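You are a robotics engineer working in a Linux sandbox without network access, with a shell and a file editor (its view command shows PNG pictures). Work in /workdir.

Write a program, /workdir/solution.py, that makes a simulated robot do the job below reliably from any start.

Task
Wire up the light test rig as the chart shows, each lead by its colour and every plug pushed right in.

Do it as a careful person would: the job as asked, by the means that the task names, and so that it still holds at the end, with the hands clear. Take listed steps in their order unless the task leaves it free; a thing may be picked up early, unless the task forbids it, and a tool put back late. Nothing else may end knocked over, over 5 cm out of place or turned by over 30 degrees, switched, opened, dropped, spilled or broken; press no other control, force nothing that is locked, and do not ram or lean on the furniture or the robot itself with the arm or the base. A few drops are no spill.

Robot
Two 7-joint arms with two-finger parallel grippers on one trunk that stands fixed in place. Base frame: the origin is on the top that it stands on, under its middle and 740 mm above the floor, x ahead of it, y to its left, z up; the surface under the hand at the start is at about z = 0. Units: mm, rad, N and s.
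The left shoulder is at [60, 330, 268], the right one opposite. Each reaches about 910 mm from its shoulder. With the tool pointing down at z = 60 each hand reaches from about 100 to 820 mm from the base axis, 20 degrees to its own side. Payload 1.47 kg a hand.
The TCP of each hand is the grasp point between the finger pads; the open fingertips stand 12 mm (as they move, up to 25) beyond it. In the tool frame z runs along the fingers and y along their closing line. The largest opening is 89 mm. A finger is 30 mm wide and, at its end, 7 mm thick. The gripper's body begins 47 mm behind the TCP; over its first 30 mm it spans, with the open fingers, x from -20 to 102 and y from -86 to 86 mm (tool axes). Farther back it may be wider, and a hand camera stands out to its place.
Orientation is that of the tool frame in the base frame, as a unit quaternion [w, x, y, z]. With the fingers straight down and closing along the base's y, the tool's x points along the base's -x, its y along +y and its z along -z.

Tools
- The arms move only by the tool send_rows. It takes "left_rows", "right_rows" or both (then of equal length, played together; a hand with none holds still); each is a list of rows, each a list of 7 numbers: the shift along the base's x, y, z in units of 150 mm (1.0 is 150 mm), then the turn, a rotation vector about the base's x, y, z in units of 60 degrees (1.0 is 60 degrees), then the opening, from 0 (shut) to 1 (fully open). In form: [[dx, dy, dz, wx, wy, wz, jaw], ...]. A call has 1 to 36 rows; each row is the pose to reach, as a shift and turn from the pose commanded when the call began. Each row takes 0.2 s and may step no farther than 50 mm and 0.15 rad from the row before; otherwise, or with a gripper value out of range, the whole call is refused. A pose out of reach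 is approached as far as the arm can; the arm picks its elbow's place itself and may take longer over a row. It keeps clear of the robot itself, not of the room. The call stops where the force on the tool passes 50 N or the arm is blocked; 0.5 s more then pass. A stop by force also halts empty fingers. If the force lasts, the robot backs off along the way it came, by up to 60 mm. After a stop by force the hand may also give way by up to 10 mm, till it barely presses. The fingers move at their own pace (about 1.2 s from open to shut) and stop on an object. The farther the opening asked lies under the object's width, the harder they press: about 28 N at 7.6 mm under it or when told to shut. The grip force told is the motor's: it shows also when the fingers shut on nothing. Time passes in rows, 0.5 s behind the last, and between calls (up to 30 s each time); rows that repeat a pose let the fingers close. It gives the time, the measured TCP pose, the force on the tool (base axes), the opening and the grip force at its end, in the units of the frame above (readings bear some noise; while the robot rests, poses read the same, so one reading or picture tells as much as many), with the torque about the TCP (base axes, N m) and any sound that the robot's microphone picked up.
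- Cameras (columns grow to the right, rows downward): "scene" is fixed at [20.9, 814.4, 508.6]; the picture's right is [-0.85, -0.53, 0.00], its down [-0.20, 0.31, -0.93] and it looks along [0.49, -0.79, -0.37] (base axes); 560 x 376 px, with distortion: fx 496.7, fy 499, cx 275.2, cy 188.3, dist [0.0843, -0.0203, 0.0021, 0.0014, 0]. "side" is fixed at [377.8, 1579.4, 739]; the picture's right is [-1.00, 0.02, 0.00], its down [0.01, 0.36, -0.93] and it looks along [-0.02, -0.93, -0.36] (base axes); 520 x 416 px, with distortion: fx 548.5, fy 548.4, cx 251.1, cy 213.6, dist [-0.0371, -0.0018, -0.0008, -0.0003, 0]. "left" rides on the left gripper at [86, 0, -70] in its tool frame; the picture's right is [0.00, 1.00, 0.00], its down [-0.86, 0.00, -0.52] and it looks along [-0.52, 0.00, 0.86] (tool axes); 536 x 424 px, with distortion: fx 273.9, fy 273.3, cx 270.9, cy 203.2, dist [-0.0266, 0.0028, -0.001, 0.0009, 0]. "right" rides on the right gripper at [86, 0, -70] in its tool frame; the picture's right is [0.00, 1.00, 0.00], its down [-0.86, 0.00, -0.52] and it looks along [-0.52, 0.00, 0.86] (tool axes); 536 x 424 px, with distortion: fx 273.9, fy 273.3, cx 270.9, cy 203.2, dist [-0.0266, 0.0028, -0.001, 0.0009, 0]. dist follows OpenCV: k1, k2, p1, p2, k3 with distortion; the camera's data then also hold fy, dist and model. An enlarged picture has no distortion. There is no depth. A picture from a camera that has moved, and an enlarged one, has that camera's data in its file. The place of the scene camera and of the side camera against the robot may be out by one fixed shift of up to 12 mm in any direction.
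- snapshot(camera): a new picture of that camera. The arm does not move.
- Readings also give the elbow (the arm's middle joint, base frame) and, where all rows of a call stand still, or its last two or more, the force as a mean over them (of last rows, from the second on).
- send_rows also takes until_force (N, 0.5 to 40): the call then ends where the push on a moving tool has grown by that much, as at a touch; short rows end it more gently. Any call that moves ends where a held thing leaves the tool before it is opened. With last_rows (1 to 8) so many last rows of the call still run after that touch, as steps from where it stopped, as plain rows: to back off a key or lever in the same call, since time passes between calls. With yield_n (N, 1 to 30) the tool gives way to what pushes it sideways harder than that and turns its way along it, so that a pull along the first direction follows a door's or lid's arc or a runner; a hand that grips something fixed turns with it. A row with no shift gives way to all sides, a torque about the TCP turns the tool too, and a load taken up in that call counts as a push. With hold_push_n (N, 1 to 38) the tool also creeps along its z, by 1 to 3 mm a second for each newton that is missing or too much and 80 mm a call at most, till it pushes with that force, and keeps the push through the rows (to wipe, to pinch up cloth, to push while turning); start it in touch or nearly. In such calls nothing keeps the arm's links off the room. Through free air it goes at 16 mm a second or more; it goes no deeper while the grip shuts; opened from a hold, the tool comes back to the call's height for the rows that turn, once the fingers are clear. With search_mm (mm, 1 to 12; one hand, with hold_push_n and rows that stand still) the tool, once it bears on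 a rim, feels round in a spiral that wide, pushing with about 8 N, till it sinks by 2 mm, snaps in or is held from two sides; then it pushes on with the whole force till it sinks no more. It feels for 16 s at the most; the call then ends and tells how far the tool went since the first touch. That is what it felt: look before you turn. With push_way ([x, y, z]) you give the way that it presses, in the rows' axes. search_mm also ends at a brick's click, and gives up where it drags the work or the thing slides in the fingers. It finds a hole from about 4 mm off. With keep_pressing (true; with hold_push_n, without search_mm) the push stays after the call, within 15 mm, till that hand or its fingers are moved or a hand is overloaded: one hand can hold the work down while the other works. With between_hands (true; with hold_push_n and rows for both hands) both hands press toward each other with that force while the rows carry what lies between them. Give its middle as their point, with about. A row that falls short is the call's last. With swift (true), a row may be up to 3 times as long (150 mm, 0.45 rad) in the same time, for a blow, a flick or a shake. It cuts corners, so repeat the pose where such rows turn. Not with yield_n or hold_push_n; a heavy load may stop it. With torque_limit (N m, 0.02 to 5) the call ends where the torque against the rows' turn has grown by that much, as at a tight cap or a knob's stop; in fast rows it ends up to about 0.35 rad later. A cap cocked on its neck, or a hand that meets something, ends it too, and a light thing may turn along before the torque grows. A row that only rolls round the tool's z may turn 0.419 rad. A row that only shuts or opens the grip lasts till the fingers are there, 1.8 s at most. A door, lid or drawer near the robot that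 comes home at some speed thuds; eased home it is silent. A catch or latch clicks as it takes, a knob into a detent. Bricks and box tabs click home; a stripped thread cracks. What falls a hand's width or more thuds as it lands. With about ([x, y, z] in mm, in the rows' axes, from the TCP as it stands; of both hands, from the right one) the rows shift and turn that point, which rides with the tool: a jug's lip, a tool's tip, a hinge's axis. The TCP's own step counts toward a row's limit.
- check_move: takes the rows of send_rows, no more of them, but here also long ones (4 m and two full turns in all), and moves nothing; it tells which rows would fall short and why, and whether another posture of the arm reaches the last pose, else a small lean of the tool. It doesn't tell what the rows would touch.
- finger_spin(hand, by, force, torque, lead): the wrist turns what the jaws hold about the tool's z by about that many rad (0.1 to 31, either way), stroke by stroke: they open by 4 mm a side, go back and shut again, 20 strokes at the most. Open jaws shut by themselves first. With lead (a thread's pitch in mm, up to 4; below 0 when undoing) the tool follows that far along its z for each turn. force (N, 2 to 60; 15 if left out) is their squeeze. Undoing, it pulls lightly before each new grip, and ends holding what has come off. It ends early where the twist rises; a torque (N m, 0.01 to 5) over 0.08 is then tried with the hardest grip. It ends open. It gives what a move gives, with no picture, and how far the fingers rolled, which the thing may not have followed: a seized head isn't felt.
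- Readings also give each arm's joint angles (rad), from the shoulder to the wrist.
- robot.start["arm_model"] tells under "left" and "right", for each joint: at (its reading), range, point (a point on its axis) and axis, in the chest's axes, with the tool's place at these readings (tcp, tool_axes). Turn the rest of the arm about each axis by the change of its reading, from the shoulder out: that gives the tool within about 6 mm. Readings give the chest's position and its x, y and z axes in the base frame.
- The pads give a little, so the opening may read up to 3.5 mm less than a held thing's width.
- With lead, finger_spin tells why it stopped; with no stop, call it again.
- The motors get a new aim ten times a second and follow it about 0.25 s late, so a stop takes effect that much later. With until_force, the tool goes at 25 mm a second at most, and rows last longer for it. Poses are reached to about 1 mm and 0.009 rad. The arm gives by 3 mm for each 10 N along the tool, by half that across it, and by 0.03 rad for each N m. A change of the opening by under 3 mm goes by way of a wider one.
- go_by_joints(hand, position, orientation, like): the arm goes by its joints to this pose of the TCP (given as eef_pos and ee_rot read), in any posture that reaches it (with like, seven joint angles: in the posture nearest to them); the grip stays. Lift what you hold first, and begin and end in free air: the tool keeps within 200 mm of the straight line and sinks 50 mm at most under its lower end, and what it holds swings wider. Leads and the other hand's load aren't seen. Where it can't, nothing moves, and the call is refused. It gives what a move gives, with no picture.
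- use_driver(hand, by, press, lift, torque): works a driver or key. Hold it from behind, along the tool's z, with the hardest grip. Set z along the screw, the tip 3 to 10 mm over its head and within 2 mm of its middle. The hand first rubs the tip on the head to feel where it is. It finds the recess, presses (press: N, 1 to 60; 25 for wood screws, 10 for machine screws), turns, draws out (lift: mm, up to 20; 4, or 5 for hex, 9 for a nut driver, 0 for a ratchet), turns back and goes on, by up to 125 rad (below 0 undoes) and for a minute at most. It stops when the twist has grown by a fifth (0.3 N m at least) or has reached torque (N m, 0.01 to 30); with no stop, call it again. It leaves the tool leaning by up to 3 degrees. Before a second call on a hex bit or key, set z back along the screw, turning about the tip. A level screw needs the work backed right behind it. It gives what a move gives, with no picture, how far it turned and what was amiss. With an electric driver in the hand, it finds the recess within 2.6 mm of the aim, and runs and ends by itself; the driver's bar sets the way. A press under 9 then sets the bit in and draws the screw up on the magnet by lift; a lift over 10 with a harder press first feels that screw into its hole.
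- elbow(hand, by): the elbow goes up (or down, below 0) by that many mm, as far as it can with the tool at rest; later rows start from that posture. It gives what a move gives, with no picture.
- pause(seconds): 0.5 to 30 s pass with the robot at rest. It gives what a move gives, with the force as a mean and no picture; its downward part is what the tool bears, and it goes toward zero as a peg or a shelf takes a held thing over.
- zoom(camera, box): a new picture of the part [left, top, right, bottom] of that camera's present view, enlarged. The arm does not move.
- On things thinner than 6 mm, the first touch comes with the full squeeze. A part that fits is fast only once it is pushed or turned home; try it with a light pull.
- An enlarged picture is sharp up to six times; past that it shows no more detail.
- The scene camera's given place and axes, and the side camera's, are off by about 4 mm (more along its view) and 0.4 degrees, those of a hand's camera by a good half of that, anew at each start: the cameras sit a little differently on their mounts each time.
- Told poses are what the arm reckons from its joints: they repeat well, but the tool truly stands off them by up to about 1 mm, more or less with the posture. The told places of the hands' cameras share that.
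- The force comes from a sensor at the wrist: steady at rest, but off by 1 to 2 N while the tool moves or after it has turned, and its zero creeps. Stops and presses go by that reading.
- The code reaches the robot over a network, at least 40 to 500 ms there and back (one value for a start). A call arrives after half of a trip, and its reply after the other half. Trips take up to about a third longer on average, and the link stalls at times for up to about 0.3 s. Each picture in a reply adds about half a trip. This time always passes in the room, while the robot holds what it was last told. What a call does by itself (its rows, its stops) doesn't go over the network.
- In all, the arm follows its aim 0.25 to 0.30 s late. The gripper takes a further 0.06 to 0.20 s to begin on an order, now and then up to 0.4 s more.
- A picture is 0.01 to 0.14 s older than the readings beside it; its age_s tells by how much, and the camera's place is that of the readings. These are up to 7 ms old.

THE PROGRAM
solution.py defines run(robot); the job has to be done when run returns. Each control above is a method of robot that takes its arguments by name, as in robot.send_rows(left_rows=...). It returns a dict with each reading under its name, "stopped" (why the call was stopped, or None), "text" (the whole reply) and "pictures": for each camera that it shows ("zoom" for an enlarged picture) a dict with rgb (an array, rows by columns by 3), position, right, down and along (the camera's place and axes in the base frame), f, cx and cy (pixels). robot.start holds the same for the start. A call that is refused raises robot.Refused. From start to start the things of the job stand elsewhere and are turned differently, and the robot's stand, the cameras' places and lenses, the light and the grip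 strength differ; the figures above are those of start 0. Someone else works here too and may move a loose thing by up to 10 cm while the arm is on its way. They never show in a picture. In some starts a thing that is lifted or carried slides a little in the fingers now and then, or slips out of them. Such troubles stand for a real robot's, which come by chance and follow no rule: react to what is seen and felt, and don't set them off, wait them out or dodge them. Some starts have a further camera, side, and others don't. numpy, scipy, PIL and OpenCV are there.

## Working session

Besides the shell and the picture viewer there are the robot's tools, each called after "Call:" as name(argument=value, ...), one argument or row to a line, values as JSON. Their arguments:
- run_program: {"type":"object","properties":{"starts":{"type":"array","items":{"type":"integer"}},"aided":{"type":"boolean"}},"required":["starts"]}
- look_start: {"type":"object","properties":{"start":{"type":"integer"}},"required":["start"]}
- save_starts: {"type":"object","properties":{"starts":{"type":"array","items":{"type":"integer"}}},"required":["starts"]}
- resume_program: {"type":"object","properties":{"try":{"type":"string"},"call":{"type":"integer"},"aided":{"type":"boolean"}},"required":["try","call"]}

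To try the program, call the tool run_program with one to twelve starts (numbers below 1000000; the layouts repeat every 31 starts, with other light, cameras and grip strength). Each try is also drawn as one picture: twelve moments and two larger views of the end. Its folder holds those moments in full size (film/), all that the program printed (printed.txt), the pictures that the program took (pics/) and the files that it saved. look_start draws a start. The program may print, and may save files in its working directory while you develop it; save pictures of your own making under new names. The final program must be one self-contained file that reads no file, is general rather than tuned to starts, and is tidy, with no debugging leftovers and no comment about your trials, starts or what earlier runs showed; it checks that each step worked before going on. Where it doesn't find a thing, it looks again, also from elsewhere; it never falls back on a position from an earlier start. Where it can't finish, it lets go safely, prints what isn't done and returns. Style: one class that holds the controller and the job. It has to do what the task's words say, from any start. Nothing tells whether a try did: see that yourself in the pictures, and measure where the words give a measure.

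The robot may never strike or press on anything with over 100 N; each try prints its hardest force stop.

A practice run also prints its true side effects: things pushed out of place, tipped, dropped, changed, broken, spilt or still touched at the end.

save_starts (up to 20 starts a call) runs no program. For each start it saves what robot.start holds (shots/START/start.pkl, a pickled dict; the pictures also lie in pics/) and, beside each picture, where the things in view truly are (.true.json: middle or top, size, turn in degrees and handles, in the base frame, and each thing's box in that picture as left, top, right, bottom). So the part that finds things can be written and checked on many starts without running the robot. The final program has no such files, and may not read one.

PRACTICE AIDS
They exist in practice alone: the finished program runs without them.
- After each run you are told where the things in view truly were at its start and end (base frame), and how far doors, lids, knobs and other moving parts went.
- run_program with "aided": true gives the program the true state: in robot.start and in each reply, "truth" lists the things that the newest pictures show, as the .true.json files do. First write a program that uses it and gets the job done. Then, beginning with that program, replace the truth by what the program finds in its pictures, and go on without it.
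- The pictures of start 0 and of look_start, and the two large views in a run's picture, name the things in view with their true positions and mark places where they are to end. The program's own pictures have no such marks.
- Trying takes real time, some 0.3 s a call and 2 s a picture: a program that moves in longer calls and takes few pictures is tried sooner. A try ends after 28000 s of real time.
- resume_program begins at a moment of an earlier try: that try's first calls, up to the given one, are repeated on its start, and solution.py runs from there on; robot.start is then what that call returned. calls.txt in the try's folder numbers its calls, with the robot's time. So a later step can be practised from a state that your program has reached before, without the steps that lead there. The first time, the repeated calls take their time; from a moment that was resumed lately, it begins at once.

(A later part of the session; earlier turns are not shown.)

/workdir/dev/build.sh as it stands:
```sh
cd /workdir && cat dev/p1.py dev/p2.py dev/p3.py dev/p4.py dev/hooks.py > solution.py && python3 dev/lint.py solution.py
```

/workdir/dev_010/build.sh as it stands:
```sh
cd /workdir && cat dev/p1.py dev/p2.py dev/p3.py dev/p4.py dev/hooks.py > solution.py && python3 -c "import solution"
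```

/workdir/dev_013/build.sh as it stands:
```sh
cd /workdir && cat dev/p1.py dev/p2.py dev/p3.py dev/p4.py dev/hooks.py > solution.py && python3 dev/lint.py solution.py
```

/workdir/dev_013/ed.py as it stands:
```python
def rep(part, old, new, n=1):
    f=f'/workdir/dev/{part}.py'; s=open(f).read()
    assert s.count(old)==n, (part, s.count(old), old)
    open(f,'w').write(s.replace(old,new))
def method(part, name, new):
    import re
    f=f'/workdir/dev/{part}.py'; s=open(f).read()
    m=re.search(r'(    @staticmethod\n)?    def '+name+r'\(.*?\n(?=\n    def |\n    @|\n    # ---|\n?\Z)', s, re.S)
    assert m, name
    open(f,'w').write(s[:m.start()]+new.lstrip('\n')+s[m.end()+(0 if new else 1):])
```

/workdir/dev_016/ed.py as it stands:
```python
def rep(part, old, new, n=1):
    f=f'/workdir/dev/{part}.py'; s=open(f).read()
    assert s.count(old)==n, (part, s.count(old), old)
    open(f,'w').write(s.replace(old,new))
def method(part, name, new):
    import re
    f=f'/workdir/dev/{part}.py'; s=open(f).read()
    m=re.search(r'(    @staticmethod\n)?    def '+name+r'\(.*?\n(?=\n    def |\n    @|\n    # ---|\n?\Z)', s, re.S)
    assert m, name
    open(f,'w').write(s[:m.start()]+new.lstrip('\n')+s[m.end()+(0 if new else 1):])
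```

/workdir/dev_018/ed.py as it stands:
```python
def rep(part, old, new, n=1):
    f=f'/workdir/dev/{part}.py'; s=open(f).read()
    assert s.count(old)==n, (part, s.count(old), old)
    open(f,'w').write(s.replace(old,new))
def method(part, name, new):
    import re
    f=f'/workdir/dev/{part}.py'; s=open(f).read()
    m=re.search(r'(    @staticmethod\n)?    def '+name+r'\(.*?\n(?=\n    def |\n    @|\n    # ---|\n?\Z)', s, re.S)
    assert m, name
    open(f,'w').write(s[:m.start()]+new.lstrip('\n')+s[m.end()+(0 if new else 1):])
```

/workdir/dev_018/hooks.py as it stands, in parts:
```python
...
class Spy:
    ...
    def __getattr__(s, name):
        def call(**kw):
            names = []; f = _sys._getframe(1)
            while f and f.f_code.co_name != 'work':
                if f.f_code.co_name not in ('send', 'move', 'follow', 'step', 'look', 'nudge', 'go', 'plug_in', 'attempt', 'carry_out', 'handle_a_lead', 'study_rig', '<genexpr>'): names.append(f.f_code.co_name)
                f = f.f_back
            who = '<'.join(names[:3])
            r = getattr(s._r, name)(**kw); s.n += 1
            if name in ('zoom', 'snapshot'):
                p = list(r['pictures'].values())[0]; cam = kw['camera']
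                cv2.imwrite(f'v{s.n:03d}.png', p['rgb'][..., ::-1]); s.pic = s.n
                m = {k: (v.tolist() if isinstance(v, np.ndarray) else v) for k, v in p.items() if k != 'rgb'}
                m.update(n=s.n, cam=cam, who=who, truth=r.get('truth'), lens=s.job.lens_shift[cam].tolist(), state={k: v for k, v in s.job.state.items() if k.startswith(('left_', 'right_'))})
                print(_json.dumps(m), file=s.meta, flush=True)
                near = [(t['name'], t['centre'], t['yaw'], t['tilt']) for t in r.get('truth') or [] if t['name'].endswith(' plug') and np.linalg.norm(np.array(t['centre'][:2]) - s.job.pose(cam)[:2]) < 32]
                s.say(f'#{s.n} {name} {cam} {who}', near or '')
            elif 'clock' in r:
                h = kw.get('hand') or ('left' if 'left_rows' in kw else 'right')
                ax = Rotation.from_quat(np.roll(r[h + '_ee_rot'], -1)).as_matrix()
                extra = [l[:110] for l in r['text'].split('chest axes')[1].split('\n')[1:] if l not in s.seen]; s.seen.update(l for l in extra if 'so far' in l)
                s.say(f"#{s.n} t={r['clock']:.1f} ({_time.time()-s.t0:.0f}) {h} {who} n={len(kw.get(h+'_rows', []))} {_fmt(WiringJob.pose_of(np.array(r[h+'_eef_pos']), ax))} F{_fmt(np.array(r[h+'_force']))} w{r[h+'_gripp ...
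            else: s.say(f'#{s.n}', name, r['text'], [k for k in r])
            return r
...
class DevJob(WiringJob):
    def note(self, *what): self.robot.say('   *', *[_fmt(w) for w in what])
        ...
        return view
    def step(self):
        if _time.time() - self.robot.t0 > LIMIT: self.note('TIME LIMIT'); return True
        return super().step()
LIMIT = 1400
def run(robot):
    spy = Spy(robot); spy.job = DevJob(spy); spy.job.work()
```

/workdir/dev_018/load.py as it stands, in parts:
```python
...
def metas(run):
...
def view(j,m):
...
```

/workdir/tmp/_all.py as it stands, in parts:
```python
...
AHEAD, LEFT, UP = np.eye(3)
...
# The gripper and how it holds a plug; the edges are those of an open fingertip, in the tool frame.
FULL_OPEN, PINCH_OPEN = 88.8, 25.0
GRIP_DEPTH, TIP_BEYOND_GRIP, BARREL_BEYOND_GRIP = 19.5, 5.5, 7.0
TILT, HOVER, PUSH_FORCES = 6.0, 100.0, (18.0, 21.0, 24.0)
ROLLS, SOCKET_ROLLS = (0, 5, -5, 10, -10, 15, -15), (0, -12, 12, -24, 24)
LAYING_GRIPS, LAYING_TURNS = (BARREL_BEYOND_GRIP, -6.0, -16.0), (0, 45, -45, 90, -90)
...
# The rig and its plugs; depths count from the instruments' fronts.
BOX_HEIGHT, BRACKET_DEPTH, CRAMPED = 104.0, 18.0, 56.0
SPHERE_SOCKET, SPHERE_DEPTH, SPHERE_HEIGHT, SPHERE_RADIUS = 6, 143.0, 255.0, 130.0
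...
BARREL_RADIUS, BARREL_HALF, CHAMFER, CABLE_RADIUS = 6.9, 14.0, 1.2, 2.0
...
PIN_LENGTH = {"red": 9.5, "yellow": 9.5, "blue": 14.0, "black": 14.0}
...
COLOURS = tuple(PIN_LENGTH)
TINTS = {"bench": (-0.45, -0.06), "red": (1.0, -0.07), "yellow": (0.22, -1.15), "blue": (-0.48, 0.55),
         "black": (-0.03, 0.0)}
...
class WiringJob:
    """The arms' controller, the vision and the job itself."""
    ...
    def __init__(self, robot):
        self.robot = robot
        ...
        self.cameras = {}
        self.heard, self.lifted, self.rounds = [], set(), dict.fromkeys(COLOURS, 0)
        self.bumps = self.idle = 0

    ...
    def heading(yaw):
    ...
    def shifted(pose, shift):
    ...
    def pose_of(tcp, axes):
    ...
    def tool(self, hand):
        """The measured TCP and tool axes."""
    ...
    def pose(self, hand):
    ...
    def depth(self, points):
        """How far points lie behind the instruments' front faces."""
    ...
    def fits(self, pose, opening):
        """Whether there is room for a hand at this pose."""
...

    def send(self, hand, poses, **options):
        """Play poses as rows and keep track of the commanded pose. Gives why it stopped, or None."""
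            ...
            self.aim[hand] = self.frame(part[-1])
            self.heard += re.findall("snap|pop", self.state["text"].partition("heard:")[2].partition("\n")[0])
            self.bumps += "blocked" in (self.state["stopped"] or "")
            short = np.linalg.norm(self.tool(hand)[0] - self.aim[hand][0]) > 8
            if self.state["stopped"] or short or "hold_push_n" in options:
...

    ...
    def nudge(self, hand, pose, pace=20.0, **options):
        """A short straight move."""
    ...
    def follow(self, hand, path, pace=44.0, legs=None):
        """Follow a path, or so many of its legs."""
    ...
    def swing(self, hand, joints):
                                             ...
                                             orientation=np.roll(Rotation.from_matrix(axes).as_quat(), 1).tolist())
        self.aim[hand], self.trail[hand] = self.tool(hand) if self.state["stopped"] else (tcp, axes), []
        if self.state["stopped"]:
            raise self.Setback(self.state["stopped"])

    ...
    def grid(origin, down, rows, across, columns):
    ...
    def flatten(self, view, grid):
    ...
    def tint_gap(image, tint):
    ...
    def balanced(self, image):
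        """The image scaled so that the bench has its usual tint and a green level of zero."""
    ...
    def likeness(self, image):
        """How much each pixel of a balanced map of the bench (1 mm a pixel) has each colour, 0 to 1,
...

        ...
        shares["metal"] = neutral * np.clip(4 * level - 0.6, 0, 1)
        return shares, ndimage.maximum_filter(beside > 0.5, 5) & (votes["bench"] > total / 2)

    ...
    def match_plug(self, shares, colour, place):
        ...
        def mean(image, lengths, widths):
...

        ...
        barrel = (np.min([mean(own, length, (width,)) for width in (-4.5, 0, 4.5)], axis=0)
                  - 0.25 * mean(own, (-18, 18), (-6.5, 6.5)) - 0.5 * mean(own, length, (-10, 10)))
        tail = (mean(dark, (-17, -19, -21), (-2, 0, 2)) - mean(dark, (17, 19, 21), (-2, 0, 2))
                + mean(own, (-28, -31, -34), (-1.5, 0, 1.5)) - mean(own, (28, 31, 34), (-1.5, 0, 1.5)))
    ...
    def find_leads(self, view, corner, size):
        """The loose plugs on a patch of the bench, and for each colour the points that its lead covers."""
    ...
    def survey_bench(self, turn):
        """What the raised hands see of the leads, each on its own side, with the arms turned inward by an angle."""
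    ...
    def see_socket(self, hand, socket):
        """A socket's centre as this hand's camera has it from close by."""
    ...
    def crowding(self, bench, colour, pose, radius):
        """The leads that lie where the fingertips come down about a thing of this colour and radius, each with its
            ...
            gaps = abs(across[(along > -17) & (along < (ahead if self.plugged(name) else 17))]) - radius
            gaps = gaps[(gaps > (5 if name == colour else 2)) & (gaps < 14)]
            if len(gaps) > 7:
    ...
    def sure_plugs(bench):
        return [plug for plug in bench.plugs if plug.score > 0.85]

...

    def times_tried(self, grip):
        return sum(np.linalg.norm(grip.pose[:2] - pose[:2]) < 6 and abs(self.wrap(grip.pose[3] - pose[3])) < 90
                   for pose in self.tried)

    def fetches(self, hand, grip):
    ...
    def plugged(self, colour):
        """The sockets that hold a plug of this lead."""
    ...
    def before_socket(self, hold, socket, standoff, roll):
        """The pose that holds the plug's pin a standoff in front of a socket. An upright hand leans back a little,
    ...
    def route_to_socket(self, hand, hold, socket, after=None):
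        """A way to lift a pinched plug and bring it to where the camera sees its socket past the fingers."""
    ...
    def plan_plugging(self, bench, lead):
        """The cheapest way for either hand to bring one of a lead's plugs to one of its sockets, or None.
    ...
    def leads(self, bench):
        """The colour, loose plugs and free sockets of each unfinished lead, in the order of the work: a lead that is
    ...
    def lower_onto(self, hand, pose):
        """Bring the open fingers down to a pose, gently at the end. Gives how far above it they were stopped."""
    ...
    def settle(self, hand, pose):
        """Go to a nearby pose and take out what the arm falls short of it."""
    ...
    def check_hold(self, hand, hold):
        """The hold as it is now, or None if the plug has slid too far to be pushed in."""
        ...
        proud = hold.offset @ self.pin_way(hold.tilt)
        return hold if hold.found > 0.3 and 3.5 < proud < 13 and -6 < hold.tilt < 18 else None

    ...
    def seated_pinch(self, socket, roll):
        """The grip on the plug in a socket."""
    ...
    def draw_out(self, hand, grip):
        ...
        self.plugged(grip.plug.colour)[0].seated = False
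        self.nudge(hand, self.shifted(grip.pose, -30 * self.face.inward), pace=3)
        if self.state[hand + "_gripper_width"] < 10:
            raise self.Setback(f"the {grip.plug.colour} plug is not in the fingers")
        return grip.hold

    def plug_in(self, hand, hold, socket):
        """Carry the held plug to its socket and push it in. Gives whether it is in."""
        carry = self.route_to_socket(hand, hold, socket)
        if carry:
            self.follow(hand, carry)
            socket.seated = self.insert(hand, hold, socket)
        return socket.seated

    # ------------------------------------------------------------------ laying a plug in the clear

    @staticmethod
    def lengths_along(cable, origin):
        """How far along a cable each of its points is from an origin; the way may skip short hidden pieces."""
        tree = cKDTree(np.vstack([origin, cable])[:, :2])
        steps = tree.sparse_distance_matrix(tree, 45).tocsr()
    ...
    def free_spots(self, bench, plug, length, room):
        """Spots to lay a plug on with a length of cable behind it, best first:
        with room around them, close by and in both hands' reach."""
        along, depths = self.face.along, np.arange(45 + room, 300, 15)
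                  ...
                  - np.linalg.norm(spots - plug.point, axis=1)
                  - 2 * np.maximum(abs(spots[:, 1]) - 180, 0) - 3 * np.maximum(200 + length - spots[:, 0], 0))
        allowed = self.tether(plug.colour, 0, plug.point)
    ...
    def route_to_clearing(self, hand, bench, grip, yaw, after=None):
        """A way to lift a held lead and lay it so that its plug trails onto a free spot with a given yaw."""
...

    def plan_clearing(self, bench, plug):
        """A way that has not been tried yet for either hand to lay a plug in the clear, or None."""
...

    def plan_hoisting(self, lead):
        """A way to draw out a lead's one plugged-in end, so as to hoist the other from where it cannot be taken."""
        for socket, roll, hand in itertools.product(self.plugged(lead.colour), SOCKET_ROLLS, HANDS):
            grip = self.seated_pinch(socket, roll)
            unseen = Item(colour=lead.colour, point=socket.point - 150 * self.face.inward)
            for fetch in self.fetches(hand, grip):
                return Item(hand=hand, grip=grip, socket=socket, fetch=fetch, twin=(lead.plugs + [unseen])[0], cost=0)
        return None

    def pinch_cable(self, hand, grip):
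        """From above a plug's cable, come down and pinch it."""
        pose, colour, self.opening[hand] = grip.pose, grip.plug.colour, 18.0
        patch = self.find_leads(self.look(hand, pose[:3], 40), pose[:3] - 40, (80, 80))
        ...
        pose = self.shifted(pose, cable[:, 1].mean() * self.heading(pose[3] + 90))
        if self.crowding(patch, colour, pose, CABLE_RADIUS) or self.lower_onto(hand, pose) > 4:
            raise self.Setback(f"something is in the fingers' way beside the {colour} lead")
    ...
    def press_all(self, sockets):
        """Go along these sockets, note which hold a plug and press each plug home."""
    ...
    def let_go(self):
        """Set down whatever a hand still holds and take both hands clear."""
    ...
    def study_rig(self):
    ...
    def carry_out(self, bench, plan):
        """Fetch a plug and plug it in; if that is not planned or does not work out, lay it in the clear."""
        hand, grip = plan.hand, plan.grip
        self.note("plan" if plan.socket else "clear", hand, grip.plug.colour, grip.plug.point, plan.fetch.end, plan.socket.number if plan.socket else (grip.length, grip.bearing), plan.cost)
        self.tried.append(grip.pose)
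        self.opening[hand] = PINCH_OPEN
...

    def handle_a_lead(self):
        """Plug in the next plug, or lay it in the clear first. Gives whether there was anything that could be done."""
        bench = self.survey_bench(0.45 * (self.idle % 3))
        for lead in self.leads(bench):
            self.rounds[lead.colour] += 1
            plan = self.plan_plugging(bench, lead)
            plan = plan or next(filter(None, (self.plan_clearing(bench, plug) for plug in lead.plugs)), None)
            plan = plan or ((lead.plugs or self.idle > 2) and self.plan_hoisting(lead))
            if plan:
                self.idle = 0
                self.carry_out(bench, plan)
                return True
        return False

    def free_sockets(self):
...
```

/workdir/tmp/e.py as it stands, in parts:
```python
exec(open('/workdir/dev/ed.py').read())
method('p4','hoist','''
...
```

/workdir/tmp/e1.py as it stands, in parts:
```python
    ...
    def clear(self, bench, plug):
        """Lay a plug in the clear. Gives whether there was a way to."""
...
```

View /workdir/tmp/a.png

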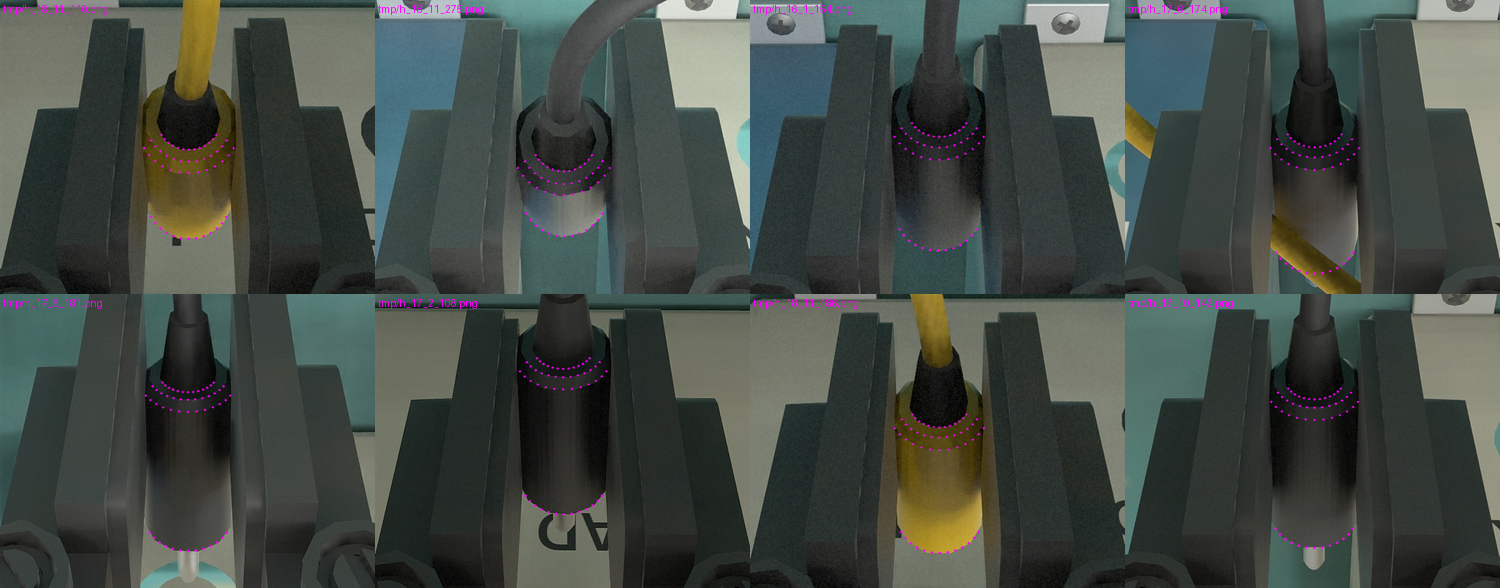

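```bash
cd /workdir && cat > tmp/tw.py <<'EOF'
import re,glob,sys,numpy as np
H=[];N=[]
for d in sum((sorted(glob.glob(f'/workdir/runs/{r}_start*')) for r in sys.argv[1:]),[]):
    L=open(d+'/log.txt').read(); face=float(re.findall(r'\* face \[([\d.]+)',L)[-1])
    B=L.split('* bench')[1:]; seen=set()
    for a,b in zip(B,B[1:]):
        m=re.search(r'\* plan (\w+) (\w+) \[(\S+) (\S+) \S+ \[.*?\] (\d+)',a)
        if not m or 'pushed True' not in a or m.group(2) in seen: continue
        c=m.group(2); seen.add(c); P=lambda s:[np.array(x,float) for x in re.findall(r'\(%s \[(\S+) (\S+)\] (\S+)'%c,s.split('\n')[0])]
        tw=[p for p in P(a)[:2] if abs(p[0]-float(m.group(3)))+abs(p[1]-float(m.group(4)))>3]; af=P(b)
        if not tw or not af or c=='black': continue
        h=re.search(r'\* hoist \[.*?\] \[(\S+) (\S+) \S+ (\S+)',a); n=re.search(r'#(\d+)',a).group(1)
        if h: H.append(f"{d[-11:].split('/')[-1]}#{n} {c[0]}{m.group(5)} spot {face-float(h.group(1)):.0f},{float(h.group(2)):.0f} yaw {float(h.group(3)):.0f} -> {face-af[0][0]:.0f},{af[0][1]:.0f} yaw {af[0][2]:.0f}")
        else: N.append((int(face-tw[0][0]),int(face-af[0][0]),c[0]+m.group(5)))
print('\n'.join(H)); print(' '.join(f'{c}:{a}>{b}' for a,b,c in sorted(N)))
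EOF
python3 tmp/tw.py 016 017 018
```

```text
018_start0#103 b9 spot 165,-135 yaw 86 -> 198,-140 yaw 115
018_start11#200 b9 spot 165,-180 yaw 86 -> 136,-173 yaw 95
018_start12#65 b9 spot 120,-105 yaw 98 -> 128,-95 yaw 100
018_start12#108 y4 spot 120,45 yaw -54 -> 22,52 yaw -25
018_start13#104 b9 spot 151,-240 yaw 121 -> 121,-176 yaw 105
018_start14#86 y4 spot 135,46 yaw -84 -> 25,28 yaw -55
018_start14#138 b9 spot 135,-60 yaw 110 -> 151,-16 yaw 120
018_start15#123 b9 spot 165,-180 yaw 79 -> 163,-188 yaw 115
018_start2#28 b9 spot 120,-15 yaw 70 -> 124,-48 yaw 80
018_start3#100 y6 spot 120,-105 yaw -83 -> 67,-28 yaw 35
018_start4#94 b9 spot 150,-135 yaw 114 -> 150,-94 yaw 110
018_start7#28 b9 spot 150,-120 yaw 107 -> 186,-114 yaw 115
018_start7#70 y4 spot 240,120 yaw -110 -> 194,166 yaw 75
018_start9#100 y4 spot 135,-60 yaw -99 -> 77,-94 yaw -60
b9:23>31 y6:34>29 y6:34>30 y4:35>27 b9:36>42 y6:37>31 y6:39>38 y4:39>45 b8:40>37 b9:40>44 b9:40>44 b9:41>42 b9:44>53 y4:45>51 b8:47>64 b9:51>62 b9:51>63 y4:53>52 y4:60>51 y6:61>37 y6:62>58 b9:62>65 b8:63>66 b9:64>74 y6:67>17 y6:67>17 y6:68>36 y6:71>56 y6:71>62 y6:85>76 r1:85>121 r1:85>145 y6:88>80 y6:91>85 y4:97>97 b9:108>109 b9:109>110 b9:110>110 r1:113>92 r1:114>93 r1:115>106 y4:122>100 b9:137>139 b9:138>147 y4:139>141 b9:139>149 b9:140>150 y4:142>145 y4:145>181 r3:149>143 r1:151>166 y6:156>143 r1:158>132 r1:168>140 r1:171>141 r1:174>185 r1:177>188 r1:181>155 b9:182>173 b9:188>191 b9:188>191 r1:189>165 r1:189>222 r1:190>226 r1:195>162 r1:199>149 r1:199>151 r1:205>166 y4:205>205 r1:206>166 r1:206>194 r1:207>183 r1:220>167 r1:239>190 r1:250>205 r1:252>215 r1:263>209 r1:264>261 r1:264>264 r1:278>278
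```

```bash
cd /workdir && cat > tmp/pin.py <<'EOF'
exec(open('/workdir/dev/load.py').read())
import glob
from multiprocessing import Pool
def one(d):
    run=d.split('/')[-1]; M=metas(run); out=[]; seen=[]
    j=WiringJob.__new__(WiringJob)
    for k,m in M.items():
        if m['who']!='survey_bench' or not m['truth']: continue
        keep,loc=pickle.load(open(f'{d}/s{k:03d}.pkl','rb')); j.__dict__.update(keep); v=view(j,m)
        T=[np.array(x['centre']) for x in m['truth'] if x['name']=='black plug']
        key=(m['cam'],tuple(np.round(np.ravel(T)/4)))
        if key in seen: continue
        seen.append(key); side=1 if m['cam']=='left' else -1
        b=j.find_leads(v,loc['corner'],loc['size'])
        for q in b.plugs:
            if q.colour!='black' or side*q.point[1]<-20: continue
            g=j.grid(q.point,j.heading(q.yaw+90),np.arange(-20,21),j.heading(q.yaw),np.arange(-40,41))
            im=j.balanced(j.flatten(v,g)); ok=any(np.linalg.norm(q.point[:2]-p[:2])<11 for p in T)
            out.append((run,k,ok,q.score,im))
    return out
if __name__=='__main__':
    with Pool(2) as p: R=sum(p.map(one,sum((sorted(glob.glob(f'/workdir/runs/{r}_start*')) for r in sys.argv[1:]),[])),[])
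    pickle.dump(R,open('/workdir/tmp/pin.pkl','wb')); print(len(R),sum(r[2] for r in R))
EOF
time python3 tmp/pin.py 016 017 018
python3 - <<'EOF'
import pickle,numpy as np,cv2
R=pickle.load(open('/workdir/tmp/pin.pkl','rb'))
def pin(im):
    r=np.nan_to_num(im[:,57:67,0]).mean(1)
    return max(r[c-1:c+2].mean()-max(r[c-5],r[c+5],-0.6) for c in (18,19,20,21,22))
for ok in (True,False):
    S=np.array([(r[3],pin(r[4]),pin(r[4][:,::-1])) for r in R if r[2]==ok]); print(ok,len(S),np.percentile(S,[0,2,10,50,90,98,100],axis=0).T.round(2))
T=sorted([r for r in R if r[2]],key=lambda r:pin(r[4]))[:21]; F=sorted([r for r in R if not r[2]],key=lambda r:-r[3])[:21]
tiles=[]
for r in T+F:
    t=cv2.resize(np.clip(np.exp(np.nan_to_num(r[4]))*110,0,255).astype(np.uint8)[...,::-1],None,fx=2.5,fy=2.5); t=t.copy()
    cv2.putText(t,f'{"T" if r[2] else "F"} {r[3]:.2f} {pin(r[4]):.2f} {r[0][1:3]}_{r[0][9:]}:{r[1]}',(2,12),0,0.42,(0,255,255),1); tiles.append(t)
cv2.imwrite('/workdir/tmp/a.png',np.vstack([np.hstack(tiles[i:i+7]) for i in range(0,42,7)]))
EOF
```

```text
500 240
True 240 [[ 0.69  0.77  0.97  1.16  1.29  1.33  1.35]
 [-0.15 -0.06  0.33  0.64  0.89  0.96  1.26]
 [-0.61 -0.41 -0.35 -0.24 -0.11  0.01  0.19]]
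False 260 [[ 0.55  0.55  0.56  0.65  0.84  0.99  1.08]
 [-0.56 -0.42 -0.15  0.01  0.58  0.71  0.88]
 [-0.73 -0.46 -0.35 -0.09  0.02  0.42  0.7 ]]
real	1m23.089s
user	2m37.418s
sys	0m3.363s
```

View /workdir/tmp/a.png

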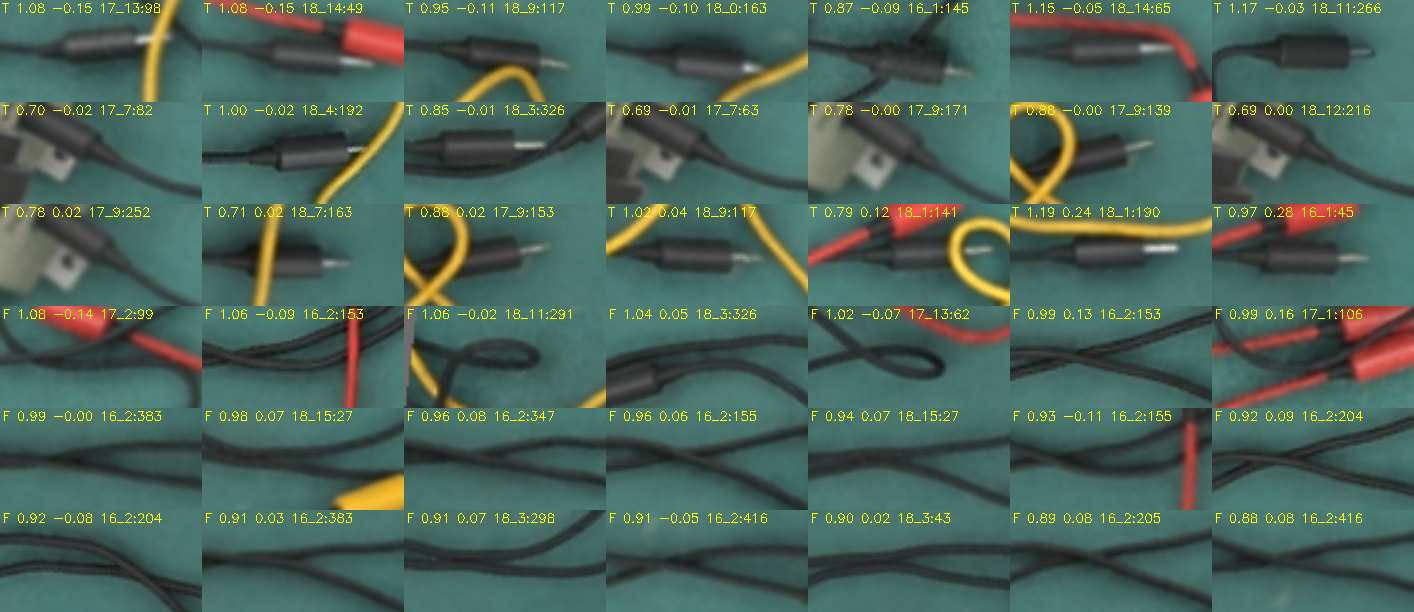

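```bash
cd /workdir && python3 - <<'EOF'
exec(open('/workdir/dev/load.py').read())
R=pickle.load(open('/workdir/tmp/pin.pkl','rb')); j=WiringJob.__new__(WiringJob)
def feats(im):
    pale=np.nan_to_num(im.min(axis=2)); th=pale-np.maximum(ndimage.grey_opening(pale,7),-0.7)
    pin=np.clip(4*ndimage.maximum_filter(th,3)-0.6,0,1)[20,57:66:2].mean()
    v={n:np.exp(-j.tint_gap(im,t).astype(float)**2/0.06) for n,t in TINTS.items()}; tot=sum(v.values())
    bench=np.nan_to_num(v['bench']/tot)[18:23,30:51].mean()
    return pin,bench,j.likeness(im)[0]['metal'][18:23:2,57:62:2].mean()
X=np.array([(r[2],r[3],*feats(r[4])) for r in R])
for ok in (1,0):
    S=X[(X[:,0]==ok)&(X[:,1]>0.7)][:,1:]; print(ok,len(S)); print(np.percentile(S,[0,3,10,25,50,75,90,98,100],axis=0).T.round(2))
for a,b in ((0,0),(0.25,0),(0,0.3),(0.25,0.3),(0.3,0.5)):
    s=X[:,1]+a*(X[:,2]-0.7)-b*X[:,3]; print(a,b,np.sort(s[X[:,0]==1])[:14],np.sort(s[X[:,0]==0])[::-1][:10])
s=X[:,1]+0.25*(X[:,2]-0.7)-0.3*X[:,3]
print([(R[i][0],R[i][1],X[i,1:].round(2).tolist()) for i in np.argsort(-s) if not X[i,0]][:4])
EOF
```

```text
1 237
[[0.71 0.85 0.98 1.11 1.16 1.24 1.29 1.33 1.35]
 [0.   0.   0.73 0.96 1.   1.   1.   1.   1.  ]
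 [0.02 0.03 0.04 0.04 0.06 0.07 0.08 0.14 0.27]
 [0.   0.   0.   0.03 0.25 0.35 0.43 0.59 0.63]]
0 100
[[0.7  0.71 0.73 0.75 0.77 0.85 0.96 1.06 1.08]
 [0.   0.   0.   0.   0.18 0.33 0.45 0.95 1.  ]
 [0.16 0.26 0.4  0.45 0.52 0.61 0.7  0.8  0.92]
 [0.   0.   0.   0.   0.   0.   0.   0.95 0.95]]
0 0 [0.69 0.69 0.7  0.71 0.76 0.78 0.78 0.79 0.83 0.85 0.85 0.87 0.88 0.88] [1.08 1.06 1.06 1.04 1.02 0.99 0.99 0.99 0.98 0.96]
0.25 0 [0.51 0.52 0.52 0.54 0.6  0.61 0.7  0.7  0.71 0.72 0.77 0.81 0.82 0.82] [0.95 0.92 0.91 0.91 0.9  0.89 0.88 0.87 0.84 0.82]
0 0.3 [0.59 0.61 0.61 0.66 0.72 0.73 0.74 0.77 0.79 0.81 0.82 0.84 0.84 0.85] [0.88 0.88 0.87 0.84 0.84 0.84 0.84 0.83 0.83 0.81]
0.25 0.3 [0.41 0.43 0.44 0.48 0.55 0.56 0.62 0.67 0.68 0.69 0.74 0.75 0.79 0.8 ] [0.85 0.81 0.77 0.73 0.72 0.7  0.7  0.69 0.67 0.67]
0.3 0.5 [0.31 0.34 0.35 0.41 0.48 0.49 0.53 0.61 0.63 0.64 0.65 0.7  0.75 0.8 ] [0.83 0.79 0.62 0.61 0.59 0.55 0.54 0.54 0.53 0.53]
[('017_start9', 251, [0.84, 0.96, 0.16, 0.0]), ('017_start6', 165, [0.8, 0.95, 0.18, 0.0]), ('016_start2', 153, [1.06, 0.26, 0.62, 0.0]), ('017_start1', 106, [0.99, 0.43, 0.65, 0.0])]
```

```bash
cd /workdir && python3 - <<'EOF'
exec(open('dev/ed.py').read())
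rep('p1','FULL_OPEN, PINCH_OPEN = 88.8, 25.0','FULL_OPEN, PINCH_OPEN, CABLE_OPEN = 88.8, 25.0, 14.0')
rep('p1','PUSH_FORCES = 6.0, 100.0, (18.0, 21.0, 24.0)','PUSH_FORCES = 6.0, 100.0, (18.0, 19.0, 21.0, 24.0)')
rep('p1','CRAMPED = 104.0, 18.0, 56.0','CRAMPED = 104.0, 18.0, 75.0')
rep('p3','''        return shares, ndimage.maximum_filter(beside > 0.5, 5) & (votes["bench"] > total / 2)''',
'''        shares["bench"] = np.nan_to_num(votes["bench"] / total).astype(np.float32)
        return shares, ndimage.maximum_filter(beside > 0.5, 5) & (shares["bench"] > 0.5)''')
rep('p3','''                  - 0.25 * mean(own, (-18, 18), (-6.5, 6.5)) - 0.5 * mean(own, length, (-10, 10)))''',
'''                  - 0.25 * mean(own, (-18, 18), (-6.5, 6.5)) - 0.5 * mean(own, length, (-10, 10))
                  - 1.2 * np.maximum(mean(shares["bench"], length, (-2, 0, 2)) - 0.15, 0))''')
rep('p4','gaps = gaps[(gaps > (5 if name == colour else 2)) & (gaps < 14)]','gaps = gaps[(gaps > (5 if name == colour else 2)) & (gaps < 11 + 0.45 * radius)]')
method('p4','times_tried','''
    def times_tried(self, grip):
        return sum(np.linalg.norm(grip.pose[:3] - pose[:3]) < max(6, grip.length / 4) for pose in self.tried)
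''')
rep('p4','3.5 < proud < 13 and -6 < hold.tilt < 18','3 < proud < 13 and -6 < hold.tilt < 32')
method('p4','insert','''
    def insert(self, hand, hold, socket, force):
        """Line the held plug up with its socket and push it in. Gives whether it snapped home."""
        roll = self.pose(hand)[5]
        point, found = self.see_socket(hand, socket)
        if found < 0.35:
            self.nudge(hand, self.shifted(self.pose(hand), 20 * UP - 20 * self.face.inward))
            point, found = self.see_socket(hand, socket)
        if found > 0.35:
            socket.point = point - self.depth(point) * self.face.inward
        near, home = (self.before_socket(hold, socket, gap, roll) for gap in (3, -PIN_LENGTH[socket.colour]))
        if not self.fits(home, 2 * BARREL_RADIUS):
            return False
        self.nudge(hand, self.shifted(near, 15 * UP - 5 * self.face.inward))
        self.settle(hand, near)
        self.send(hand, [self.pose_of(*self.aim[hand])] * 8, hold_push_n=force, push_way=self.face.inward.tolist(),
                  search_mm=4)
        self.note("pushed", self.sounds()[-1:] == ["snap"], (self.pose(hand) - near)[0] - 3, self.pose(hand) - near)
        if self.sounds()[-1:] == ["snap"]:
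            return True
        gone = (self.pose(hand) - near)[:3] @ self.face.inward
        self.nudge(hand, self.shifted(self.pose(hand), -(gone + 8) * self.face.inward), pace=4)
        return False
''')
method('p4','push','')
method('p4','plug_in','''
    def plug_in(self, hand, hold, socket):
        """Carry the held plug to its socket and push it in, with the hand leaning as the plug lies in it.
        Gives whether it is in."""
        for force in PUSH_FORCES:
            carry = hold and not socket.seated and self.route_to_socket(hand, hold, socket)
            if not carry:
                break
            self.follow(hand, carry)
            planned, hold = hold, self.check_hold(hand, hold)
            if hold and abs(hold.tilt - planned.tilt) < 7:
                socket.seated = self.insert(hand, hold, socket, force)
        return socket.seated
''')
rep('p1','''            self.heard += re.findall("snap|pop", self.state["text"].partition("heard:")[2].partition("\\n")[0])
''','''            self.popped |= "pop" in self.sounds()
''')
rep('p1','''    def send(self, hand, poses, **options):''','''    def sounds(self):
        """What was heard of the plugs in the last move: one snaps as it goes home and pops as it comes out."""
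        return re.findall("snap|pop", self.state["text"].partition("heard:")[2].partition("\\n")[0])

    def send(self, hand, poses, **options):''')
rep('p1','''        self.heard, self.lifted, self.rounds = [], set(), dict.fromkeys(COLOURS, 0)''','''        self.popped, self.lifted, self.rounds = False, set(), dict.fromkeys(COLOURS, 0)''')
rep('p1','''        self.aim[hand], self.trail[hand] = self.tool(hand) if self.state["stopped"] else (tcp, axes), []
''','''        self.aim[hand], self.trail[hand] = self.tool(hand) if self.state["stopped"] else (tcp, axes), []
        self.popped |= "pop" in self.sounds()
''')
rep('p4','''        self.nudge(hand, self.shifted(grip.pose, -30 * self.face.inward), pace=3)
''','''        self.nudge(hand, self.shifted(grip.pose, -30 * self.face.inward), pace=3)
        self.popped = False
''')
method('p4','step','''
    def step(self):
        """Do the next thing that the job needs. Gives whether nothing more can or needs to be done."""
        self.let_go()
        if not self.wiring:
            self.study_rig()
        elif self.popped or not self.free_sockets():
            self.popped = False
            self.press_all([socket for socket in self.wiring if socket.seated])
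            self.let_go()
            return not self.free_sockets() and not self.popped
        elif not self.handle_a_lead():
            self.idle += 1
            self.tried.clear()
            self.note("idle", self.idle)
            if self.idle == 3:
                self.press_all(self.wiring)
        return self.idle > 5
''')
method('p4','handle_a_lead','''
    def handle_a_lead(self):
        """Plug in the next plug, or get it into the clear first. Gives whether anything could be done."""
        bench = self.survey_bench(0.45 * (self.idle % 3))
        for lead in self.leads(bench):
            self.rounds[lead.colour] += 1
            plan = (self.plan_plugging(bench, lead) or self.plan_clearing(bench, lead, far=False)
                    or self.plan_hoisting(lead) or self.plan_clearing(bench, lead, far=True))
            if plan:
                self.idle = 0
                self.carry_out(bench, plan)
                return True
        return False
''')
method('p4','plan_clearing','''
    def plan_clearing(self, bench, lead, far):
        """An untried way for either hand to lay a lead's plug in the clear by a grip near it or far from it, or None."""
        for plug in lead.plugs:
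            grips = (grip for grip in self.grips(bench, plug) if (grip.length > 80) == far)
            plans = (Item(hand=hand, grip=grip, socket=None, fetch=fetch, twin=None)
                     for grip in grips if not self.times_tried(grip)
                     for hand in HANDS for fetch in itertools.islice(self.fetches(hand, grip), 1))
            for turn, plan in itertools.product(LAYING_TURNS, itertools.islice(plans, 20)):
                if self.route_to_clearing(plan.hand, bench, plan.grip, self.face.yaw + turn, plan.fetch):
                    return plan
        return None
''')
method('p4','plan_hoisting','''
    def plan_hoisting(self, lead):
        """A way to draw out a lead's one plugged-in end, so as to hoist the other from where it cannot be taken,
        or cannot be found after several looks."""
        for socket, roll, hand in itertools.product(self.plugged(lead.colour), SOCKET_ROLLS, HANDS):
            grip = self.seated_pinch(socket, roll)
            unseen = [Item(colour=lead.colour, point=socket.point - 150 * self.face.inward)] * (self.idle > 2)
            for twin in lead.plugs + unseen if self.times_tried(grip) < 2 else []:
                for fetch in self.fetches(hand, grip):
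                    return Item(hand=hand, grip=grip, socket=socket, fetch=fetch, twin=twin)
        return None
''')
rep('p4',', plan.cost)\n        self.tried',', getattr(plan, "cost", 0))\n        self.tried')
rep('p4','''                  - 2 * np.maximum(abs(spots[:, 1]) - 180, 0) - 3 * np.maximum(200 + length - spots[:, 0], 0))''',
'''                  - 2 * np.maximum(110 + room + self.depth(spots), 0)
                  - 2 * np.maximum(abs(spots[:, 1]) - 180, 0) - 3 * np.maximum(200 + length - spots[:, 0], 0))''')
rep('p4','''        with room around them, close by and in both hands' reach."""''','''        with room around them, close by, well away from the rig and in both hands' reach."""''')
rep('p4','grip.pose, grip.plug.colour, 18.0','grip.pose, grip.plug.colour, CABLE_OPEN')
rep('p4','''        if self.crowding(patch, colour, pose, CABLE_RADIUS) or self.lower_onto(hand, pose) > 4:''','''        if set(self.crowding(patch, colour, pose, CABLE_RADIUS)) - {colour} or self.lower_onto(hand, pose) > 4:''')
EOF
grep -n "heard" dev/p*.py | cut -c1-140; sed -i 's/^LIMIT = 1400/LIMIT = 2200/' dev/hooks.py; sh dev/build.sh; cat dev/fake.py | head -50; time python3 tmp/det.py 018
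```

```text
dev/p1.py:323:        """What was heard of the plugs in the last move: one snaps as it goes home and pops as it comes out."""
dev/p1.py:324:        return re.findall("snap|pop", self.state["text"].partition("heard:")[2].partition("\n")[0])
exec(open('/workdir/dev/load.py').read())
from lay import things
import time
SY=np.array([310,250,160,100,40,-60,-120,-180,-290,-350]); SC='red - red yellow black yellow - blue blue black'.split()
class Fake:
    class Refused(Exception): pass
    def __init__(s,n): s.start=start(n); s.st=dict(s.start); s.least=1e9; s.rows=0
    def put(s,h,q):
        tcp,ax=s.j.forward(h,q)[:2]; s.st=dict(s.st); s.st.update({h+'_joint angles':q,h+'_eef_pos':tcp,h+'_ee_rot':np.roll(Rotation.from_matrix(ax).as_quat(),1),'stopped':None}); return s.st
    def go_by_joints(s,hand,like,**k): return s.put(hand,np.array(like))
    def send_rows(s,**k):
        h='left' if 'left_rows' in k else 'right'; tcp,ax=s.j.aim[h]; q=s.j.joints(h)
        for r in np.array(k[h+'_rows']):
            q=s.j.inverse(h,q,s.j.pose_of(tcp+150*r[:3],Rotation.from_rotvec(60*r[3:6],degrees=True).as_matrix()@ax)); s.rows+=1
        return s.put(h,q)
def layout(s):
    T=things(s); f=[t for t in T if 'fuse' in t['name']]
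    face,shift=(round((max(t['centre'][0] for t in f)+82)/5)*5,round((min(t['centre'][1] for t in f)-454)/50)*50) if f and s!=7 else (455,0)
    plugs=[]
    for c in COLOURS:
        lead=[t for t in T if t['name']==c+' lead'][0]
        for t in T:
            if t['name']==c+' plug':
                p=np.array(t['centre']); e=min(np.array(lead['corners'])[[0,-1]],key=lambda e:np.linalg.norm(e-p))
                pp=[np.array(u['centre']) for u in T if u['name']==c+' plug']; d=np.cross(pp[0]-pp[1],UP); d*=np.sign(d@(p-lead['centre']))
                plugs.append(Item(colour=c,point=p,yaw=np.degrees(np.arctan2(d[1],d[0])),free=True,score=1))
    return face,shift,plugs
def world(s,face,shift,parked=True):
    r=Fake(s); j=r.j=WiringJob(r)
    for h in HANDS: j.park(h)
    j.face=Item(point=face*AHEAD,inward=AHEAD,along=LEFT,yaw=0,wall=-590+shift)
    if parked: known(j,face,shift)
    return j
def known(j,face,shift):
    j.sockets=[Item(point=np.array([face,y+shift,42.])) for y in SY]
    j.wiring=[Item(point=s.point,number=k+1,colour=c,seated=False) for k,(s,c) in enumerate(zip(j.sockets,SC)) if c!='-']
018_start0 n=39 t=1.8 
018_start1 n=45 t=2.1 103:black[306  42   7]MISS 103:black[344  54   7]0.88 124:black[306  42   7]MISS 124:FALSE black[300  52]1.00 142:black[307  43   7]0.79 156:black[307  43   7]MISS 156:FALSE black[302  53]1.01 173:black[307  43   7]MISS 173:FALSE black[302  53]1.02
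018_start11 n=76 t=2.2 
018_start12 n=54 t=2.2 167:FALSE yellow[366  70]0.81
018_start13 n=36 t=2.0 85:black[ 227 -133    7]MISS 85:FALSE black[ 225 -122]0.88
018_start14 n=48 t=2.7 137:FALSE yellow[312 112]0.87 158:FALSE yellow[312 112]0.84 176:FALSE yellow[314 112]0.84 195:FALSE yellow[314 112]0.87
018_start15 n=46 t=2.1 84:FALSE black[228  37]0.86 91:FALSE black[228  40]0.88
018_start2 n=36 t=2.3 
018_start3 n=78 t=2.8 44:black[284 108   7]0.76 44:black[300 106   7]0.85 63:black[283 108   7]0.87 63:black[300 106   7]0.86 82:black[283 108   7]0.88 82:black[300 106   7]0.86 99:black[283 108   7]0.89 99:black[300 106   7]0.89 99:FALSE black[207 230]0.81 120:black[283 108   7]0.87 120:black[300 106   7]0.84 139:black[300 106   7]0.88 150:black[283 108   7]0.89 150:black[300 106   7]0.88 162:black[300 106   7]0.84 174:black[300 106   7]0.84 185:black[283 108   7]0.88 185:black[300 106   7]0.85 195:black[300 106   7]0.84 205:black[300 106   7]0.84 212:black[300 106   7]0.87 219:black[283 108 
018_start4 n=58 t=2.9 
018_start7 n=37 t=2.6 
018_start9 n=38 t=2.8 148:black[283  57   7]0.72
real	1m49.882s
user	3m16.278s
sys	0m4.857s
```

```bash
cd /workdir && python3 - <<'EOF'
exec(open('dev/ed.py').read())
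rep('p4','plug.score > 0.85','plug.score > 0.78')
EOF
sh dev/build.sh
```

```text
(no output)
```

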